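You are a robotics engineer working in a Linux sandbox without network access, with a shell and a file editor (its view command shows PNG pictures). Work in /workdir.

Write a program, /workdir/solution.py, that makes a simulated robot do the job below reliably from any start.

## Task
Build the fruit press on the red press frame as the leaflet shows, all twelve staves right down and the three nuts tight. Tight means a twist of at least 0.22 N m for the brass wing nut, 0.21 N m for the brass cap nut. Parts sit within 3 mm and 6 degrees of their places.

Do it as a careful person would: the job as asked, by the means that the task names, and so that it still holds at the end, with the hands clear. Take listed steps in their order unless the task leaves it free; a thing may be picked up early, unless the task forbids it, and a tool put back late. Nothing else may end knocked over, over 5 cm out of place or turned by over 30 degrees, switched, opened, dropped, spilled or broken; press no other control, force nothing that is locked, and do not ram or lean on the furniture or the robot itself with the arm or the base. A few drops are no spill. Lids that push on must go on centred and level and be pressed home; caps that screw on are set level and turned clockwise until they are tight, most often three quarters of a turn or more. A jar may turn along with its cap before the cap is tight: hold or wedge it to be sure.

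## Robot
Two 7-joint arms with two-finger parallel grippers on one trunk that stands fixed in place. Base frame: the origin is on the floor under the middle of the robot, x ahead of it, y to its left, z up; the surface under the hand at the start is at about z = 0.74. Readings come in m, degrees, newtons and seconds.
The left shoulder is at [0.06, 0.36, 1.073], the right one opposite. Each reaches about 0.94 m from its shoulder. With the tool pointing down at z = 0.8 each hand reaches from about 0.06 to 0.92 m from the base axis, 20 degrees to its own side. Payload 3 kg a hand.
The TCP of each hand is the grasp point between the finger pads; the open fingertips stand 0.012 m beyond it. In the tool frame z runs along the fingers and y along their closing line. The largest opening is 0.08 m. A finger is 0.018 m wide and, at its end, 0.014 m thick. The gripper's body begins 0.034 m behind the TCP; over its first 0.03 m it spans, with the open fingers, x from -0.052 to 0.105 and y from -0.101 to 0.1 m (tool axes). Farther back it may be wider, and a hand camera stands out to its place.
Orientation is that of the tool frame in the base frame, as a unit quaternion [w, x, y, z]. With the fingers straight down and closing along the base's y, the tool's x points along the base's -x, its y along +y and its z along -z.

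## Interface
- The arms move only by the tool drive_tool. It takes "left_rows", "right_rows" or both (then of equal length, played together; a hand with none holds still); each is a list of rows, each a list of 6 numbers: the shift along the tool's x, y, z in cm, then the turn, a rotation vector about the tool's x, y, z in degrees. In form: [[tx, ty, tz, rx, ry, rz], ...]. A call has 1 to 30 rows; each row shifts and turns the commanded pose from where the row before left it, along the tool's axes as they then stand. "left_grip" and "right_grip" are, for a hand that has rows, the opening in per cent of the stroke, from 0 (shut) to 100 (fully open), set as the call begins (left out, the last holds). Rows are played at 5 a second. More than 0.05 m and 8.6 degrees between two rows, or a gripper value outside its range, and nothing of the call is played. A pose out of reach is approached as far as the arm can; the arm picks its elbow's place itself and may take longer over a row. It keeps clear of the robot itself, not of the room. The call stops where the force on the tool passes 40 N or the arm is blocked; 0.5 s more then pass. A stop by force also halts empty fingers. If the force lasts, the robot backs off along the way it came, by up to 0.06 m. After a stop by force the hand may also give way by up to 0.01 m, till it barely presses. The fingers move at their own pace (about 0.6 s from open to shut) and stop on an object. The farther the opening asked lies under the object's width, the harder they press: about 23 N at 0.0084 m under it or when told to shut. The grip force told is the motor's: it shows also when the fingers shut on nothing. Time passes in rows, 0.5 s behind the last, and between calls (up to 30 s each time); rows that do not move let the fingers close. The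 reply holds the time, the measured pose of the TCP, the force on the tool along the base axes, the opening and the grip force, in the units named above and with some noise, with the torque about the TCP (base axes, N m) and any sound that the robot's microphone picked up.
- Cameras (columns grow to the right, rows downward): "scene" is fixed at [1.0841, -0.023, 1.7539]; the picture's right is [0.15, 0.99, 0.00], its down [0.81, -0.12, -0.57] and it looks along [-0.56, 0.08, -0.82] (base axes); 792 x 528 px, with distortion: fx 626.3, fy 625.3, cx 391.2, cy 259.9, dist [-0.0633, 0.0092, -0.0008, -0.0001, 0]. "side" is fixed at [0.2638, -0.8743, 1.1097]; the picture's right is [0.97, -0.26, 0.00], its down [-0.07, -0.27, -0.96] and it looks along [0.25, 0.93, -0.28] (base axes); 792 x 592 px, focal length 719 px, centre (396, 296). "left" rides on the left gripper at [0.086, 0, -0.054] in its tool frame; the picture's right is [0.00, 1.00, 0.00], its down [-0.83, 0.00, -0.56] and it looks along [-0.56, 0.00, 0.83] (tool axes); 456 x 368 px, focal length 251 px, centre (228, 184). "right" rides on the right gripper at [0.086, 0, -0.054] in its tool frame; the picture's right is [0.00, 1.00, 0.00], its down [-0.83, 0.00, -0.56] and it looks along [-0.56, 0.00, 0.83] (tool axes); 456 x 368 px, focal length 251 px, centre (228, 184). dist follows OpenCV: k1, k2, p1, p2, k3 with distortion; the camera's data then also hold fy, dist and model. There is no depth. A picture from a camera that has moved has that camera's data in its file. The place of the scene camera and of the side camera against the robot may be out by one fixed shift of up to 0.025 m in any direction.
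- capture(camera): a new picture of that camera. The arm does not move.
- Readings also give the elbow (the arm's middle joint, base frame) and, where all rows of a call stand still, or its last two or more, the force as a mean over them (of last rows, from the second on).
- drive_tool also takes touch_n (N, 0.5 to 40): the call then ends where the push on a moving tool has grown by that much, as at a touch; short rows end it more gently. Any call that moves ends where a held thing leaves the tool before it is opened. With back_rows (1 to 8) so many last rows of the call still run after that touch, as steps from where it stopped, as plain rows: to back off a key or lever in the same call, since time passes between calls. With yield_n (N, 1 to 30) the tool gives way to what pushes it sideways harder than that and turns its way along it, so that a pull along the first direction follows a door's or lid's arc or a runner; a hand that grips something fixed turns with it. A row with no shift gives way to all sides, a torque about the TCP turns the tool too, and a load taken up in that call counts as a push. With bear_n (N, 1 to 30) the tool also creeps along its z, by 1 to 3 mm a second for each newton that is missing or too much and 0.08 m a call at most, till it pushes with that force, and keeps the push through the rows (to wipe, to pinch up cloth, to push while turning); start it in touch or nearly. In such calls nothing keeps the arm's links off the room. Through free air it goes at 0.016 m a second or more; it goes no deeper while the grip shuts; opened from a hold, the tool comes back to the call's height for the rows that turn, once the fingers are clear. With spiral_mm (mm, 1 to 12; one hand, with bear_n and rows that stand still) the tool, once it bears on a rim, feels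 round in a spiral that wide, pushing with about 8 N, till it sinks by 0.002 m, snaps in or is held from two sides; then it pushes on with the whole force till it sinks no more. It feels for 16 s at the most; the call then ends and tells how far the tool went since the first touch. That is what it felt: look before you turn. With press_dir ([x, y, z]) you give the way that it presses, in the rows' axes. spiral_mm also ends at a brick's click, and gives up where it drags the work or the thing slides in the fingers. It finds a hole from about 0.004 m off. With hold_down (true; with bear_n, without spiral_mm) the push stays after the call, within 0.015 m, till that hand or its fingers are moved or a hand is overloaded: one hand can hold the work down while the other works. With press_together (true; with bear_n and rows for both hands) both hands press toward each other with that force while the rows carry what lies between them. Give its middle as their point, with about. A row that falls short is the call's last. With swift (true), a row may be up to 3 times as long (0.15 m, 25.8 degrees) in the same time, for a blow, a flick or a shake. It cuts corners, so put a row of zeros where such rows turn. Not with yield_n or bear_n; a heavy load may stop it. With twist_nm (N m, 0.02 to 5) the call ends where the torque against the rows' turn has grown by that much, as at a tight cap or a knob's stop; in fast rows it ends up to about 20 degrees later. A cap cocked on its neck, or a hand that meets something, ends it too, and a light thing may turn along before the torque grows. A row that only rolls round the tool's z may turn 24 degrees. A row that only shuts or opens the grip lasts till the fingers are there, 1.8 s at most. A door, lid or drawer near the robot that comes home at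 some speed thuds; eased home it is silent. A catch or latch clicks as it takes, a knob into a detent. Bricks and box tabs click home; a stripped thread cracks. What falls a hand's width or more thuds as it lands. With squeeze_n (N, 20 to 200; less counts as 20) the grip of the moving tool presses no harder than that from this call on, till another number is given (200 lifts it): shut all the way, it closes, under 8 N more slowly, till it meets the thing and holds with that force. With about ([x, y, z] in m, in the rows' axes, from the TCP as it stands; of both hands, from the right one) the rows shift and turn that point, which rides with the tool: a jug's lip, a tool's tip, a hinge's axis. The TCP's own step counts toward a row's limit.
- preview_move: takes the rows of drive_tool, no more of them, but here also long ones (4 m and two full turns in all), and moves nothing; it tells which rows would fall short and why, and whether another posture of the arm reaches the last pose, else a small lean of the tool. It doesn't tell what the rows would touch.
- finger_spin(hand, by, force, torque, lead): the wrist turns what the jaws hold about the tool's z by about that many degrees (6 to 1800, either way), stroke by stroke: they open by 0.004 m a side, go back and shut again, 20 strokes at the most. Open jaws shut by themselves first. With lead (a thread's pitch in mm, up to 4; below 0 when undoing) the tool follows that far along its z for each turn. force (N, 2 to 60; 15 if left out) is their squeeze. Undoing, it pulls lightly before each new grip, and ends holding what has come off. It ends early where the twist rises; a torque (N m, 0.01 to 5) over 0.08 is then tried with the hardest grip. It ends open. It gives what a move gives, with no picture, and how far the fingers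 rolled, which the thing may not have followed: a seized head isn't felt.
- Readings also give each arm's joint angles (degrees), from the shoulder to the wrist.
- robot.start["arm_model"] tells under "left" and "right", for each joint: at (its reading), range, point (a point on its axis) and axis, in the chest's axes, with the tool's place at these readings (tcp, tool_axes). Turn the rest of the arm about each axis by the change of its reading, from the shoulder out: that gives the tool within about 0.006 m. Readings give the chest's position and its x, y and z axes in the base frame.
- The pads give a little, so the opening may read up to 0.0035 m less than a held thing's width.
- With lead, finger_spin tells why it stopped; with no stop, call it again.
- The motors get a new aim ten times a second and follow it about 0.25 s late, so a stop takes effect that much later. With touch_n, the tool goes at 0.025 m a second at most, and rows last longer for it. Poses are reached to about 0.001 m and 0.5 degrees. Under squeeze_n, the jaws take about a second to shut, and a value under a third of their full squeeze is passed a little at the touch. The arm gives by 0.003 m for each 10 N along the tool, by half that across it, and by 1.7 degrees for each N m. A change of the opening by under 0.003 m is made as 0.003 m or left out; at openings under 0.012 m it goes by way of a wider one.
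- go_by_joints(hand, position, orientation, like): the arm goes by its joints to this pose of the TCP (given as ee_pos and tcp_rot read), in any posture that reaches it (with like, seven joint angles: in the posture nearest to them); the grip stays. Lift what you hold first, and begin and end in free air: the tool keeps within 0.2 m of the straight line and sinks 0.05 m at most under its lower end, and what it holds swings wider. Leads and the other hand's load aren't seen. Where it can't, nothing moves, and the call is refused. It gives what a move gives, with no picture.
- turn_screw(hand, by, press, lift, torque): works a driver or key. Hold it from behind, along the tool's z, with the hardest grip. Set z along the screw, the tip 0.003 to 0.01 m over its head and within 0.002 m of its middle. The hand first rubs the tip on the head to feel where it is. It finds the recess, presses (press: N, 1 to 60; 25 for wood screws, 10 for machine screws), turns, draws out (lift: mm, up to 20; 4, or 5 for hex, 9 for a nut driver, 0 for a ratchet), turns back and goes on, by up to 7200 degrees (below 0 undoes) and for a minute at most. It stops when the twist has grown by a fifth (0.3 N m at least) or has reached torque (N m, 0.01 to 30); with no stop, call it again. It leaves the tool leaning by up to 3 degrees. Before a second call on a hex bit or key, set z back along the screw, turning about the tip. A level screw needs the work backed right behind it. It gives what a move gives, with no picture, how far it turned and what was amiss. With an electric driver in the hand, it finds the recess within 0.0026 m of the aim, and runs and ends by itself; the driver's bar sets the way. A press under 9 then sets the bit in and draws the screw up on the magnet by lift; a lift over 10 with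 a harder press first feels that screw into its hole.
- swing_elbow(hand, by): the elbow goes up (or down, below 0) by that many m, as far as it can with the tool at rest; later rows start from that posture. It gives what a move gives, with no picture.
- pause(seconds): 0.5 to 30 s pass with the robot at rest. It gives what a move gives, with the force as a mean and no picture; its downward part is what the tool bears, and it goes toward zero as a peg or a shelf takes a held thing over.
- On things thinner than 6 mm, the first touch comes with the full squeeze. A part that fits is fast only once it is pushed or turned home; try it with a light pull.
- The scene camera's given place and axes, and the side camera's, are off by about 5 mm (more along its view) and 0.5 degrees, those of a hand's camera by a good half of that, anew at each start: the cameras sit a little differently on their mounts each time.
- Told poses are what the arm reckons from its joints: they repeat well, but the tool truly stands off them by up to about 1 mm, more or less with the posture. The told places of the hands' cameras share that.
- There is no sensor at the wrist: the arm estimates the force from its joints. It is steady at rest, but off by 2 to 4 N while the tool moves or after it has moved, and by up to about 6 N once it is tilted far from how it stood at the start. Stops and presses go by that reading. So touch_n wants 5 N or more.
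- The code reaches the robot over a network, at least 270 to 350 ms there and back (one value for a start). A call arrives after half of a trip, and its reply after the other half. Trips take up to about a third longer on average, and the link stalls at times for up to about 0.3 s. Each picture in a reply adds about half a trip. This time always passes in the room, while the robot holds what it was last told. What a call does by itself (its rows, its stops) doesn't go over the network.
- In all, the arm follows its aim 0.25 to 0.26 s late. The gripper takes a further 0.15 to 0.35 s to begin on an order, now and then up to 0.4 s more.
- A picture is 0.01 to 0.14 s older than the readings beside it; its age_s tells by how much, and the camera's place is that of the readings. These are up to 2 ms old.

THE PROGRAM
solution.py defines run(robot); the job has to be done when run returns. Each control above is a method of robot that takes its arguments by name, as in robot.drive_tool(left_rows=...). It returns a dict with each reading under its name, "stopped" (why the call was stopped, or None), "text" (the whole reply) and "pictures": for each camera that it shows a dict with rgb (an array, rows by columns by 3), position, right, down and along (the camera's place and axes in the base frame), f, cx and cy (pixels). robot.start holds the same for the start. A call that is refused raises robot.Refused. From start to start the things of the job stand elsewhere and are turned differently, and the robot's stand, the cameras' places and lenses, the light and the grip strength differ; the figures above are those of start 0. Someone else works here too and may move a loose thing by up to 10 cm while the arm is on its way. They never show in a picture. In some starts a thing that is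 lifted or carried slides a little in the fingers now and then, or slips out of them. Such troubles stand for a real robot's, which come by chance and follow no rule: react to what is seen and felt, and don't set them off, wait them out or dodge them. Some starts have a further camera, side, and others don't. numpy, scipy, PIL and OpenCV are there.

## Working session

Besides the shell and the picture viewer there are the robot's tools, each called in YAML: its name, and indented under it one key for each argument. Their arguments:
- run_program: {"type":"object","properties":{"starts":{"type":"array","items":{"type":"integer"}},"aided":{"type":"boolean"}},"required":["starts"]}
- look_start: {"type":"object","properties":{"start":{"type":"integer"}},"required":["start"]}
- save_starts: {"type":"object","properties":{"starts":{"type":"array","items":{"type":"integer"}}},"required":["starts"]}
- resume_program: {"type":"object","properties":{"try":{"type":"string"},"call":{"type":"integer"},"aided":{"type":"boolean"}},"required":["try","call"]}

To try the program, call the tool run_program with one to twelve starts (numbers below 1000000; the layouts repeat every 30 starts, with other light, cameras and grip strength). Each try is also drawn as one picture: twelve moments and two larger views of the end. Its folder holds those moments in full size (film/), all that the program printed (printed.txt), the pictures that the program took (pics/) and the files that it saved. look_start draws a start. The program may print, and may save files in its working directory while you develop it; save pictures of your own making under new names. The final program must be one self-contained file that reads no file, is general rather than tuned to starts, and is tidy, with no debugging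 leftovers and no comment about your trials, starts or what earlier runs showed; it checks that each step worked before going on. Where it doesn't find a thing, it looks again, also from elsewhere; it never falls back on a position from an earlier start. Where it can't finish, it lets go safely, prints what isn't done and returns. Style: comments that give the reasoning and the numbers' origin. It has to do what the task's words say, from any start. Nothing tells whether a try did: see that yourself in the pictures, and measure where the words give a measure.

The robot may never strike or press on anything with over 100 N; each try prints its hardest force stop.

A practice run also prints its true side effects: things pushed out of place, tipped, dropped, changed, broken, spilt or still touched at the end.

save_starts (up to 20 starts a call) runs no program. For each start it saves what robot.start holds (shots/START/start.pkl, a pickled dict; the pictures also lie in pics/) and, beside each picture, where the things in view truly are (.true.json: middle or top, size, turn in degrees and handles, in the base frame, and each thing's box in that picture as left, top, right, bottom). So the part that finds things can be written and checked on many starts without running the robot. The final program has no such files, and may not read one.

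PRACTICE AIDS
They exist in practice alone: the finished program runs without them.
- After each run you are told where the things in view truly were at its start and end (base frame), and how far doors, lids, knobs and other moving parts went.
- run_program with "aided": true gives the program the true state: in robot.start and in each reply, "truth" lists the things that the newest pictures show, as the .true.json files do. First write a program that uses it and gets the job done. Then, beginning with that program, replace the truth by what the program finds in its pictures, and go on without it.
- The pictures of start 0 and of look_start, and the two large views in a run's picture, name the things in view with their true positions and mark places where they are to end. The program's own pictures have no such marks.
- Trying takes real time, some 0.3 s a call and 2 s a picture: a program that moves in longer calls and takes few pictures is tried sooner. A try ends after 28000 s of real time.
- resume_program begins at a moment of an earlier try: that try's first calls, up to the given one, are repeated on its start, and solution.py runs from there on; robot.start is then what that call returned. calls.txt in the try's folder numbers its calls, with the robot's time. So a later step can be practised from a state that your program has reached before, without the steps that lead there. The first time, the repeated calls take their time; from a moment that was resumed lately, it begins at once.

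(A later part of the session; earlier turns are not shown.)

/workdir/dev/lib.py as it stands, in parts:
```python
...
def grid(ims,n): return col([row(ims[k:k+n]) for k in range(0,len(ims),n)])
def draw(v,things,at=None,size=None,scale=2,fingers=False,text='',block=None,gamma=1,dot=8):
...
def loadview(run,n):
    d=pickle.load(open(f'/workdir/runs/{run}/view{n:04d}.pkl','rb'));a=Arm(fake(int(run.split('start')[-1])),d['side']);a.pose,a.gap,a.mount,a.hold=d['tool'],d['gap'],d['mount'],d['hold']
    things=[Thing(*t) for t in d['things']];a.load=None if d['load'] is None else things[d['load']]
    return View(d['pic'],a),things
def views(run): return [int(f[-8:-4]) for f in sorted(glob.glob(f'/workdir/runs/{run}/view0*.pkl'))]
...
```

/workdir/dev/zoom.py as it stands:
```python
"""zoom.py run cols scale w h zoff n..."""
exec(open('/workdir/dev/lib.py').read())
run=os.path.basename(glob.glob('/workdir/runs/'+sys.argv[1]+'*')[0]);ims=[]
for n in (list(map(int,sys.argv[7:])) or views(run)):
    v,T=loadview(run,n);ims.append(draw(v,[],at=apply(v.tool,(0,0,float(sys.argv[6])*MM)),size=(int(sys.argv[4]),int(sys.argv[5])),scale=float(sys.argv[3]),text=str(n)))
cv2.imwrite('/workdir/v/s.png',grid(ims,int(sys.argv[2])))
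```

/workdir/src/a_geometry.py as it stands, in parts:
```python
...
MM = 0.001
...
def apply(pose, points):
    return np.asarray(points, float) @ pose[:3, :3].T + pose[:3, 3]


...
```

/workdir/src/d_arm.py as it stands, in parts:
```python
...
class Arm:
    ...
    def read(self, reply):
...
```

```bash
cd /workdir; cut -c1-165 runs/021_start100/say.txt | awk 'NR<28 || NR>105' | head -150; wc -l runs/021_start100/say.txt
```

```text
[22 43s] calibrated [499.98   0.5  740.07] 0.14 0.8 10
[22 43s] survey head [(array([ -91., -315.]), np.float32(0.67))] True
[22 43s] survey cage [(array([ 43., 380.]), np.float32(0.66))] True
[22 43s] survey handle [(array([-154.,  366.]), np.float32(0.58)), (array([-294.,  -60.]), np.float32(0.27)), (array([-297.,   22.]), np.float32(0.26))] True
[22 43s] survey cap nut [(array([ -85., -464.]), np.float32(0.63)), (array([-180.,  -11.]), np.float32(0.39)), (array([-165., -119.]), np.float32(0.37))] True
[22 43s] survey wing nut [(array([-189.,  -15.]), np.float32(0.71)), (array([-166., -128.]), np.float32(0.64)), (array([ 252., -694.]), np.float32(0.29))] False
[22 43s] survey wing nut [(array([-166., -128.]), np.float32(0.64)), (array([ 252., -694.]), np.float32(0.29)), (array([ 333., -698.]), np.float32(0.22))] False
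[22 43s] survey collar [(array([-149.,   77.]), np.float32(0.77)), (array([-211.,  235.]), np.float32(0.65)), (array([-259.,  253.]), np.float32(0.31))] True
[22 43s] survey collar [(array([-211.,  235.]), np.float32(0.65)), (array([-259.,  253.]), np.float32(0.31)), (array([-259.,  319.]), np.float32(0.31))] True
[22 43s] clear? collar later 0.21 False
[22 43s] clear? collar later 0.38 False
[22 43s] clear? wing nut later 0.13 False
[22 43s] clear? wing nut later 0.21 False
[22 43s] clear? cap nut later 0.41 False
[22 43s] pick cage left 0.25/0.27 rough False slant False lean 0 yaw -124 -> -105
[25 67s] spot cage [np.float32(0.77)] [-0.5  -1.45  0.66 -0.08  0.12 -0.03]
[28 74s] grasp [ 0.03  0.8  -0.8 ] gap 0.0151 [0.1 0.4 2.3] 23.6
[32 84s] hold cage [ 0.1  -0.1  -0.01  0.26 -0.26 -0.17] match 0.79 0.79 gap 0.0151
[32 84s] aim [0.27 0.04 0.42] [0.06 0.06 0.1 ] 0.74 145
[34 89s] lowered [ 0.07 -0.04 -0.13 -0.08  0.04  0.23] [ 1.8 -1.8 -1. ] stopped in row 6 (left hand): 
[37 94s] inspect cage [-0.11 -0.45 -0.1  -0.12  0.12  0.23] e0.77 c0.32
[37 94s] pick stave right 0.50/0.52 rough False slant False lean 0 yaw 90 -> 75
[40 104s] spot stave [np.float32(0.83)] [ 1.09 -0.11 -0.26  0.01 -0.1   0.34]
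[43 111s] grasp [-0.08 -0.06 -0.2 ] gap 0.0096 [ 3.7 -0.9  1.2] 24.0
[46 117s] hold stave [-0.41 -0.24  1.27 -0.12  0.9   0.76] match 0.86 0.86 gap 0.0096
[46 117s] aim [ 1.   -0.02 -0.65] [0.05 0.03 0.09] 0.82 494
[48 125s] lowered [-0.39  1.15 -0.41  0.17  0.29 -0.19] [-2.3 -1.9  8.8] None
[193 491s] hold stave [ 0.52  0.    0.29 -0.03 -0.28  0.04] match 0.74 0.74 gap 0.0099
[193 491s] aim [-0.36 -0.84 -0.34] [0.06 0.04 0.13] 0.65 349
[195 499s] lowered [-0.05  0.87 -3.22 -0.14 -0.04  0.08] [ 0.9 -0.2  4.4] None
[198 506s] hold stave [ 0.02  0.   -0.04  0.01  0.28  0.09] match 0.78 0.78 gap 0.0099
[198 506s] aim [-0.42 -0.63 -0.23] [0.05 0.05 0.13] 0.62 357
[200 514s] lowered [-0.29  1.05 -3.37  0.14 -0.03 -0.  ] [ 1.9 -0.5  3.3] None
[203 520s] hold stave [-0.29  0.02  0.02  0.07  0.12  0.08] match 0.78 0.78 gap 0.0099
[203 520s] aim [-0.52 -0.72 -0.36] [0.06 0.05 0.13] 0.66 345
[205 528s] lowered [ 0.21  0.17 -3.29  0.02 -0.23 -0.09] [2.4 0.5 5.6] None
[206 533s] TROUBLE the stave does not go into its place
[208 540s] set down [-0.46  0.2   0.3 ] [-1.2 -1.6  3.6] None
[229 581s] spot stave [np.float32(0.72)] [ 1.27  1.54  0.4  -0.04  0.16  6.58]
[229 581s] spot stave [np.float32(0.73)] [ 0.3   0.    0.55 -0.05  0.02 -3.39]
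[229 581s] spot head [np.float32(0.71)] [-0.72  0.17 -0.44 -0.    0.02 -0.04]
[229 581s] spot handle [np.float32(0.59), np.float32(0.59), np.float32(0.26)] [-0.88 -0.14 -0.51  0.    0.   -0.27]
[229 581s] spot cap nut [np.float32(0.65)] [-0.47 -2.   -0.85  0.   -0.01  4.74]
[229 581s] spot wing nut [np.float32(0.67), np.float32(0.65)] [-0.98 -0.71 -0.45 -0.   -0.39 -0.  ]
[229 581s] spot wing nut [np.float32(0.66), np.float32(0.66)] [ 0.57  0.16  1.06 -0.02 -2.11  0.02]
[229 581s] spot collar [np.float32(0.72)] [ 0.52  0.4  -0.09 -0.    0.   -0.  ]
[229 581s] spot collar [np.float32(0.66)] [ 0.56 -0.15  0.08  0.01  0.01 -0.  ]
[229 581s] pick stave left 0.57/0.63 rough False slant False lean 0 yaw -83 -> -135
[232 594s] spot stave [np.float32(0.81)] [-0.87 -1.28  0.03  0.01 -0.   -5.58]
[235 601s] grasp [-0.18 -0.23 -0.84] gap 0.0099 [ 1.7 -3.   3.4] 23.9
[238 607s] hold stave [ 0.51 -0.03 -0.22 -0.09  1.78 -0.93] match 0.82 0.82 gap 0.0099
[238 607s] aim [-1.1  -0.76 -0.28] [0.06 0.04 0.13] 0.68 350
[240 615s] lowered [ 1.5   1.01  0.16  0.48 -0.56  0.1 ] [-0.8  1.  12. ] None
[243 620s] inspect stave [ 0.06  2.66 -0.01 -0.   -0.02 -0.6 ] e0.58 c0.73
[243 620s] pick stave right 0.18/0.18 rough False slant False lean 0 yaw 87 -> 75
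[246 629s] spot stave [np.float32(0.81)] [-0.5  -0.04 -0.19 -0.   -0.02  3.56]
[249 636s] grasp [ 0.01  0.37 -0.23] gap 0.0099 [ 1.3 -1.   1.3] 24.7
[252 643s] hold stave [-0.62 -0.12  0.32 -0.31  0.89 -0.18] match 0.85 0.85 gap 0.0099
[252 643s] aim [-0.1  -1.11  0.01] [0.05 0.04 0.11] 0.77 348
[254 651s] lowered [ 0.76  0.81 -0.56  0.02 -0.12  0.09] [-0.4  0.6 10. ] None
[257 655s] inspect stave [ 0.38 -0.1  -0.   -0.    0.    0.07] e0.60 c0.78
[257 655s] clear? collar later 0.21 False
[257 655s] clear? collar later 0.38 False
[257 655s] clear? wing nut later 0.13 False
[257 655s] clear? wing nut later 0.20 False
[257 655s] clear? cap nut later 0.40 False
[257 655s] pick head left 0.70/0.79 rough False slant False lean 0 yaw -92 -> 0
[260 668s] spot head [np.float32(0.75)] [ 1.33 -0.31  0.77 -0.06  0.14 -0.01]
[263 676s] grasp [ 0.16 -0.36 -0.29] gap 0.0099 [ 0.5 -2.7  2.5] 23.9
[266 683s] hold head [ 0.55  0.01  0.2  -0.07 -0.44 -0.1 ] match 0.81 0.81 gap 0.0099
[266 683s] aim [-0.95 -0.02  0.08] [0.05 0.06 0.14] 0.68 379
[268 689s] lowered [ 0.53 -0.52  0.03 -0.03 -0.27  0.07] [ 1.5 -0.6 -1.1] stopped in row 10 (left hand):
[271 693s] inspect head [ 0.59 -1.   -0.    0.02 -0.12  0.11] e0.79 c0.82
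[271 693s] pick collar left 0.11/1.09 rough False slant False lean 0 yaw -31 -> -90
[273 698s] spot collar [np.float32(0.65)] [-0.18 -0.14  0.3  -0.02 -0.03  0.01]
[276 704s] grasp [0.15 0.68 0.03] gap 0.0229 [ 1.2 -0.9  4.4] 23.5
[279 711s] hold collar [-0.75 -0.04  0.88  0.25 -0.02 -0.  ] match 0.85 0.85 gap 0.0229
[279 711s] aim [-0.72  0.87  0.11] [0.06 0.36 0.38] 0.65 47
[281 716s] lowered [ 0.31 -0.77  0.71 -0.02 -0.08 -0.31] [ 1.  -1.7  1.4] stopped in row 7 (left hand): 
[284 720s] inspect collar [-1.04 -0.73  0.42 -0.02 -0.04  0.19] e0.73 c0.43
[284 720s] pick collar right 0.53/1.58 rough False slant False lean 0 yaw 119 -> 90
[287 734s] spot collar [np.float32(0.71)] [ 0.23  0.14  0.2   0.02  0.02 -0.02]
[290 741s] grasp [-0.81  0.59  0.68] gap 0.0216 [ 0.4 -0.5  1.9] 24.1
[293 748s] hold collar [-0.22 -0.16  0.42 -0.51 -1.48  0.01] match 0.90 0.90 gap 0.0216
[293 748s] aim [ 0.8  -0.58  0.1 ] [0.06 0.36 0.37] 0.78 47
[295 753s] lowered [ 0.11  0.6  -0.35  0.17  0.11  0.25] [-0.7 -0.1  8.8] None
[298 757s] inspect collar [ 1.27  0.1   0.18  0.02  0.01 -0.17] e0.76 c0.67
[298 757s] pick wing nut right 0.13/0.27 rough False slant False lean 48 yaw 122 -> 180
[300 763s] spot wing nut [np.float32(0.83), np.float32(0.83)] [ 0.34  0.85  0.79  0.02 -0.64 -0.01]
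[303 771s] grasp [ 0.24 -0.41  0.86] gap 0.0099 [4.  0.  2.3] 23.6
[304 773s] missed [ 0.24 -0.41  0.86] [ 4.1 -0.1  2.3] None
[305 775s] TROUBLE the wing nut could not be gripped
[325 814s] spot handle [np.float32(0.59), np.float32(0.61), np.float32(0.33)] [ 0.86 -1.21  0.68 -0.04 -0.02  0.17]
[325 814s] spot cap nut [np.float32(0.7)] [-0.5  -0.09 -0.31 -0.    0.   -6.94]
[325 814s] spot wing nut [np.float32(0.38), np.float32(0.58)] [ 9.6  -0.55 -8.44 -0.02 28.94 -0.02]
[325 814s] spot wing nut [np.float32(0.66), np.float32(0.66)] [ 0.12  0.17 -0.56  0.01  0.53 -0.01]
[325 814s] pick wing nut right 0.19/0.34 rough False slant False lean 48 yaw 150 -> 180
[327 822s] spot wing nut [np.float32(0.73), np.float32(0.73)] [-0.91  0.05  0.11  0.    0.31 -0.  ]
[330 830s] grasp [ 0.16 -0.46  0.16] gap 0.0099 [ 2.6  1.3 -0.9] 24.2
[331 833s] missed [ 0.16 -0.46  0.16] [ 2.6  1.3 -0.9] None
[332 835s] TROUBLE the wing nut could not be gripped
[352 875s] spot handle [np.float32(0.57), np.float32(0.58), np.float32(0.31)] [ 0.16  0.64 -0.02  0.05  0.    0.72]
[352 875s] spot cap nut [np.float32(0.71)] [ 0.46 -0.83 -0.03 -0.01 -0.01  1.05]
[352 875s] spot wing nut [np.float32(0.55), np.float32(0.64)] [ 1.61  0.36 -8.71 -0.02 29.91  0.06]
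[352 875s] spot wing nut [np.float32(0.69), np.float32(0.69)] [ 0.13 -0.02  0.83  0.01 -0.44  0.01]
[352 875s] pick wing nut right 0.28/0.43 rough False slant False lean 48 yaw -179 -> 180
[354 884s] spot wing nut [np.float32(0.73), np.float32(0.73)] [-1.   -0.17  0.5   0.02  0.79 -0.02]
[357 892s] grasp [-0.07 -0.03  0.52] gap 0.0104 [ 4.2 -0.3  1.1] 23.8
[358 894s] missed [-0.07 -0.03  0.52] [ 4.1 -0.4  1.1] None
[359 897s] TROUBLE the wing nut could not be gripped
[380 938s] spot handle [np.float32(0.55), np.float32(0.58), np.float32(0.24)] [ 0.02 -1.31  0.08 -0.01  0.   -0.46]
[380 938s] spot cap nut [np.float32(0.7)] [ 0.53  0.88  0.39  0.    0.01 -2.94]
[380 938s] spot wing nut [np.float32(0.53), np.float32(0.59)] [ -4.03   0.29 -10.68  -0.   -34.62   0.02]
[380 938s] spot wing nut [np.float32(0.63), np.float32(0.63)] [-0.14 -0.42 -0.41  0.01  0.61  0.  ]
[380 938s] pick wing nut left 0.70/0.75 rough False slant False lean 20 yaw -33 -> -0
[383 952s] spot wing nut [np.float32(0.5), np.float32(0.49)] [0.46 0.13 1.99 0.02 6.9  0.01]
[386 959s] grasp [-0.18 -0.52 -0.4 ] gap 0.0 [ 0.2 -1.6  1.7] 18.0
[387 962s] missed [-0.18 -0.52 -0.4 ] [ 0.1 -1.7  1.6] None
[388 964s] TROUBLE the wing nut could not be gripped
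[407 1000s] spot handle [np.float32(0.58), np.float32(0.59), np.float32(0.25)] [-0.74  0.13 -0.14 -0.02  0.   -0.01]
[407 1000s] spot cap nut [np.float32(0.69)] [-0.42 -0.48 -0.39 -0.01 -0.    3.4 ]
[407 1000s] spot wing nut [np.float32(0.08), np.float32(0.65)] [ -7.65  -0.15 -31.91  -0.    59.19  -0.05]
[407 1000s] spot wing nut [np.float32(0.66), np.float32(0.65)] [ 0.19  0.13  0.31 -0.01 -1.67  0.01]
[407 1000s] pick wing nut left 0.35/0.50 rough False slant False lean 48 yaw -147 -> 180
[411 1015s] spot wing nut [np.float32(0.73), np.float32(0.72)] [-1.18 -0.05  0.58 -0.01  1.67  0.  ]
[414 1023s] grasp [ 0.39 -0.16  0.69] gap 0.0 [-1.3 -3.3  1.2] 17.6
[415 1025s] missed [ 0.39 -0.16  0.69] [-1.2 -3.3  1.1] None
[416 1028s] TROUBLE the wing nut could not be gripped
206 runs/021_start100/say.txt
```

View /workdir/runs/021_start100/film.png

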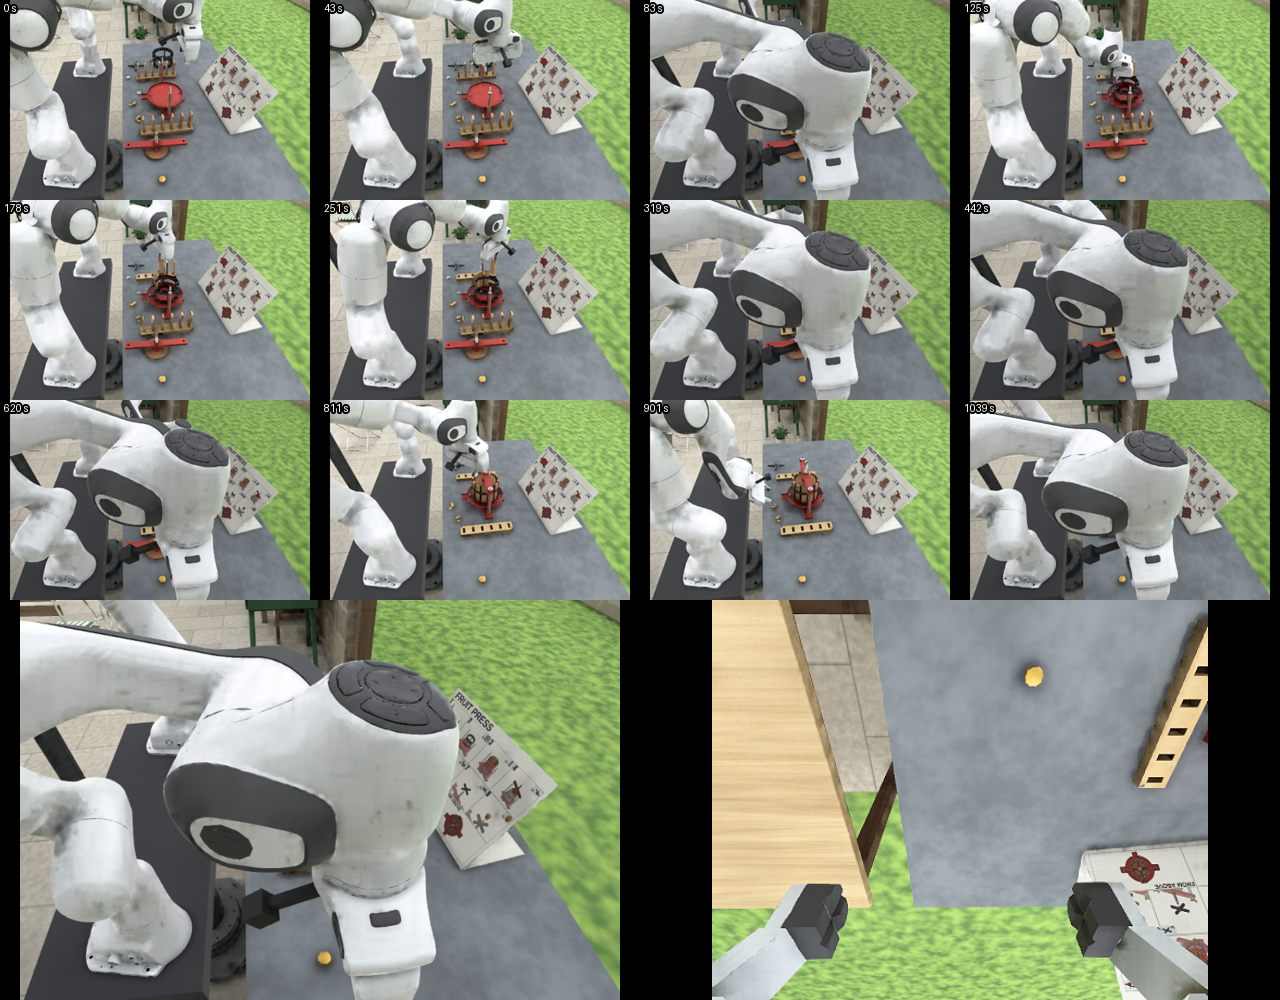

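```bash
cd /workdir; grep -E "hold stave|lowered|inspect stave" runs/021_start100/say.txt | cut -c1-110 | sed -n 2,46p | awk '{gsub(/ +/," ");print}' ; grep -n "40 N\|passes\|force on" runs/021_start100/log.txt | cut -c1-330 | head -3; python dev/zoom.py 021 4 2 220 200 50 300 327 383 411
```

```text
[46 117s] hold stave [-0.41 -0.24 1.27 -0.12 0.9 0.76] match 0.86 0.86 gap 0.0096
[48 125s] lowered [-0.39 1.15 -0.41 0.17 0.29 -0.19] [-2.3 -1.9 8.8] None
[51 130s] inspect stave [ 0.37 1.39 0.12 -0.01 0.04 -0.53] e0.66 c0.97
[59 147s] hold stave [ 0.18 -0.23 0.85 -0.28 0.83 0.41] match 0.85 0.85 gap 0.0096
[61 154s] lowered [-0.75 -0.13 -0.25 -0.04 0.05 0.09] [1.5 0.8 1.6] stopped in row 22 (right hand)
[64 159s] inspect stave [-0.1 1.62 -0.06 -0.01 0.01 0.07] e0.67 c0.93
[72 178s] hold stave [-0.82 -0.14 1.14 -0.36 0.43 -0.02] match 0.89 0.89 gap 0.0096
[74 185s] lowered [-1.01 0.31 -0.97 0.35 0.36 -0.06] [-1. 0.1 9.6] None
[77 190s] inspect stave [-0.94 1.4 -0.07 -0.01 0. -0.19] e0.63 c0.85
[86 214s] hold stave [-0.07 -0.22 0.27 0. -0.46 0.35] match 0.85 0.85 gap 0.0096
[88 222s] lowered [-0.51 0.26 0.49 -0.15 0.13 0.25] [ 2.4 -1.5 1.2] stopped in row 21 (left hand):
[91 226s] inspect stave [ 0.14 0.3 -0.02 0.01 -0.03 -0.3 ] e0.62 c0.87
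[100 251s] hold stave [-0.71 -0.26 1.12 -0.57 0.95 0.85] match 0.86 0.86 gap 0.0096
[102 258s] lowered [ 0.25 -0.48 -0.37 -0.32 -0.23 0.06] [-1.6 0. 9.3] None
[105 263s] inspect stave [ 0.31 -2.89 0.01 -0. 0.01 -0.24] e0.64 c0.87
[114 286s] hold stave [-0.54 -0.02 0.53 0.17 1.6 -1.02] match 0.85 0.85 gap 0.0096
[116 294s] lowered [-0.33 0.03 0.11 -0.04 0.07 0.16] [ 0.9 -0.5 2.3] stopped in row 21 (left hand):
[119 298s] inspect stave [-0.7 -0.72 0.01 -0. 0.04 -1.47] e0.60 c0.89
[127 316s] hold stave [ 0.99 -0.12 -0.69 -0.06 1.82 -0.21] match 0.85 0.85 gap 0.0099
[129 324s] lowered [-0.83 -0.64 -0.33 -0.1 0.2 0.27] [ 1.2 -0.9 2.2] stopped in row 21 (left hand):
[132 328s] inspect stave [-0.54 1.96 0.01 -0.01 -0.05 0.04] e0.64 c0.97
[140 345s] hold stave [ 0.42 -0.04 -0.11 -0.07 0.98 -0.41] match 0.87 0.87 gap 0.0099
[142 353s] lowered [ 0.19 -0.8 -0.3 -0.08 -0.08 -0.02] [ 0.7 -0.6 0.9] stopped in row 21 (left hand):
[145 357s] inspect stave [-0.71 -0.6 0.06 0.01 0.07 0.95] e0.62 c0.88
[153 376s] hold stave [ 0.58 -0.02 -0.39 -0.04 0.6 -0.32] match 0.83 0.83 gap 0.0099
[155 383s] lowered [-0.46 -0.66 -0.16 -0.02 0.09 0.35] [ 1.5 -0.9 1. ] stopped in row 22 (left hand):
[158 388s] inspect stave [-0.48 -0.97 0.01 0.02 0.16 1.71] e0.65 c0.84
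[167 411s] hold stave [ 0.6 -0.2 -0.43 -0.27 0.77 0.38] match 0.87 0.87 gap 0.0099
[169 419s] lowered [-0.82 0.27 -0.05 0.2 0.03 -0.46] [ 2.4 -1.1 2.6] stopped in row 21 (right hand)
[172 423s] inspect stave [ 0.42 1.04 -0.04 -0.01 -0.05 0.56] e0.65 c0.91
[181 448s] hold stave [ 0.43 -0.15 -0.03 -0.33 3.33 -0.12] match 0.82 0.82 gap 0.0099
[183 452s] lowered [ 0.34 -0.26 86.21 -0.34 0.06 0.03] [ 0. -2.7 1.5] stopped in row 4 (left hand): 
[185 471s] lowered [ 1.17 -1.12 84.62 0.17 -0.52 0.26] [ 1.3 -1.7 0.8] stopped in row 3 (left hand): 
[188 476s] hold stave [ 0.96 -0.06 0.01 0.25 -2.37 0.13] match 0.82 0.82 gap 0.0099
[190 484s] lowered [ 0.13 1.54 -3.01 0.25 -0.05 0.13] [ 0.8 -1.7 5.9] None
[193 491s] hold stave [ 0.52 0. 0.29 -0.03 -0.28 0.04] match 0.74 0.74 gap 0.0099
[195 499s] lowered [-0.05 0.87 -3.22 -0.14 -0.04 0.08] [ 0.9 -0.2 4.4] None
[198 506s] hold stave [ 0.02 0. -0.04 0.01 0.28 0.09] match 0.78 0.78 gap 0.0099
[200 514s] lowered [-0.29 1.05 -3.37 0.14 -0.03 -0. ] [ 1.9 -0.5 3.3] None
[203 520s] hold stave [-0.29 0.02 0.02 0.07 0.12 0.08] match 0.78 0.78 gap 0.0099
[205 528s] lowered [ 0.21 0.17 -3.29 0.02 -0.23 -0.09] [2.4 0.5 5.6] None
[238 607s] hold stave [ 0.51 -0.03 -0.22 -0.09 1.78 -0.93] match 0.82 0.82 gap 0.0099
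[240 615s] lowered [ 1.5 1.01 0.16 0.48 -0.56 0.1 ] [-0.8 1. 12. ] None
[243 620s] inspect stave [ 0.06 2.66 -0.01 -0. -0.02 -0.6 ] e0.58 c0.73
[252 643s] hold stave [-0.62 -0.12 0.32 -0.31 0.89 -0.18] match 0.85 0.85 gap 0.0099
34:34 89.2 drive_tool {'left_rows': 7, 'touch_n': 10} [0.4366, 0.0167, 0.8642] gap 0.0151 F [1.8, -1.8, -1.0] T [0.49, 0.54, 0.42] stopped in row 6 (left hand): the force on the tool changed by as much as was asked; the commanded pose now lies on the row's line, as far along as the tool got | []
61:61 154.4 drive_tool {'right_rows': 22, 'touch_n': 10} [0.4543, 0.0474, 0.897] gap 0.0096 F [1.5, 0.8, 1.6] T [-0.26, 0.21, -0.03] stopped in row 22 (right hand): the force on the tool changed by as much as was asked; the commanded pose now lies on the row's line, as far along as the tool got | []
88:88 221.7 drive_tool {'left_rows': 22, 'touch_n': 10} [0.5167, 0.0637, 0.8969] gap 0.0096 F [2.4, -1.5, 1.2] T [0.16, 0.37, 0.29] stopped in row 21 (left hand): the force on the tool changed by as much as was asked; the commanded pose now lies on the row's line, as far along as the tool got | []
```

View /workdir/v/s.png

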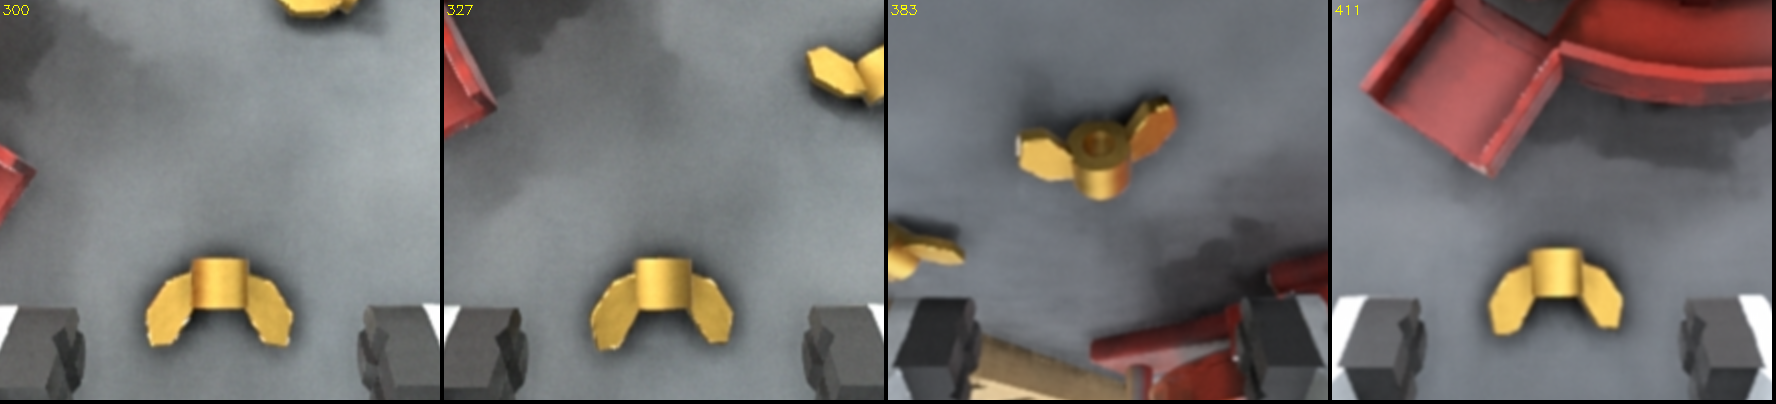

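```bash
cd /workdir; grep -E "^\[(181|18[3-8]) " runs/021_start100/say.txt | cut -c1-330; sed -n '182,186p' runs/021_start100/log.txt | cut -c1-420; cat > dev/zo.py <<'E'
"""zo.py run cols scale w h zoff n...  (zoom with overlay)"""
exec(open('/workdir/dev/lib.py').read())
run=os.path.basename(glob.glob('/workdir/runs/'+sys.argv[1]+'*')[0]);ims=[]
for n in (list(map(int,sys.argv[7:])) or views(run)):
    v,T=loadview(run,n);ims.append(draw(v,T,at=apply(v.tool,(0,0,float(sys.argv[6])*MM)),size=(int(sys.argv[4]),int(sys.argv[5])),scale=float(sys.argv[3]),text=str(n),dot=5))
cv2.imwrite('/workdir/v/s.png',grid(ims,int(sys.argv[2])))
E
python dev/zo.py 021 4 2.4 160 240 35 181 188 105 243
```

```text
[181 448s] hold stave [ 0.43 -0.15 -0.03 -0.33  3.33 -0.12] match 0.82 0.82 gap 0.0099
[181 448s] aim [ 0.5  -0.64  0.12] [0.05 0.05 0.13] 0.64 383
[183 452s] lowered [ 0.34 -0.26 86.21 -0.34  0.06  0.03] [ 0.  -2.7  1.5] stopped in row 4 (left hand): 
[184 470s] spiral [-0.07 -1.59 85.02  0.51 -0.26  1.28] None f: [120.0, -220.0]
[185 471s] lowered [ 1.17 -1.12 84.62  0.17 -0.52  0.26] [ 1.3 -1.7  0.8] stopped in row 3 (left hand): 
[188 476s] hold stave [ 0.96 -0.06  0.01  0.25 -2.37  0.13] match 0.82 0.82 gap 0.0099
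[188 476s] aim [ 0.12 -0.44 -0.17] [0.05 0.04 0.13] 0.65 358
182 450.6 drive_tool {'left_rows': 6} [0.5478, -0.048, 0.9886] gap 0.0099 F [2.5, -3.0, -0.2] T [0.44, 0.39, 0.21] None | []
183 452.5 drive_tool {'left_rows': 22, 'touch_n': 10} [0.548, -0.0482, 0.982] gap 0.0099 F [0.0, -2.7, 1.5] T [0.43, -0.03, 0.28] stopped in row 4 (left hand): the force on the tool changed by as much as was asked; the commanded pose now lies on the row's line, as far along as the tool got | []
184 469.9 drive_tool {'left_rows': 3, 'bear_n': 8, 'spiral_mm': 3} [0.5452, -0.0496, 0.9808] gap 0.0099 F [4.6, 1.1, 6.4] T [0.11, 0.18, 0.07] None | ['the left tool went since the first touch: [-0.003, -0.0013, -0.0011]']
185 471.3 drive_tool {'left_rows': 21, 'touch_n': 10} [0.5465, -0.0493, 0.9804] gap 0.0099 F [1.3, -1.7, 0.8] T [0.34, 0.05, 0.1] stopped in row 3 (left hand): the force on the tool changed by as much as was asked; the commanded pose now lies on the row's line, as far along as the tool got | []
186 473.4 drive_tool {'left_rows': 6} [0.5458, -0.05, 1.0088] gap 0.0099 F [1.7, -1.8, -4.1] T [0.37, 0.21, 0.13] None | []
```

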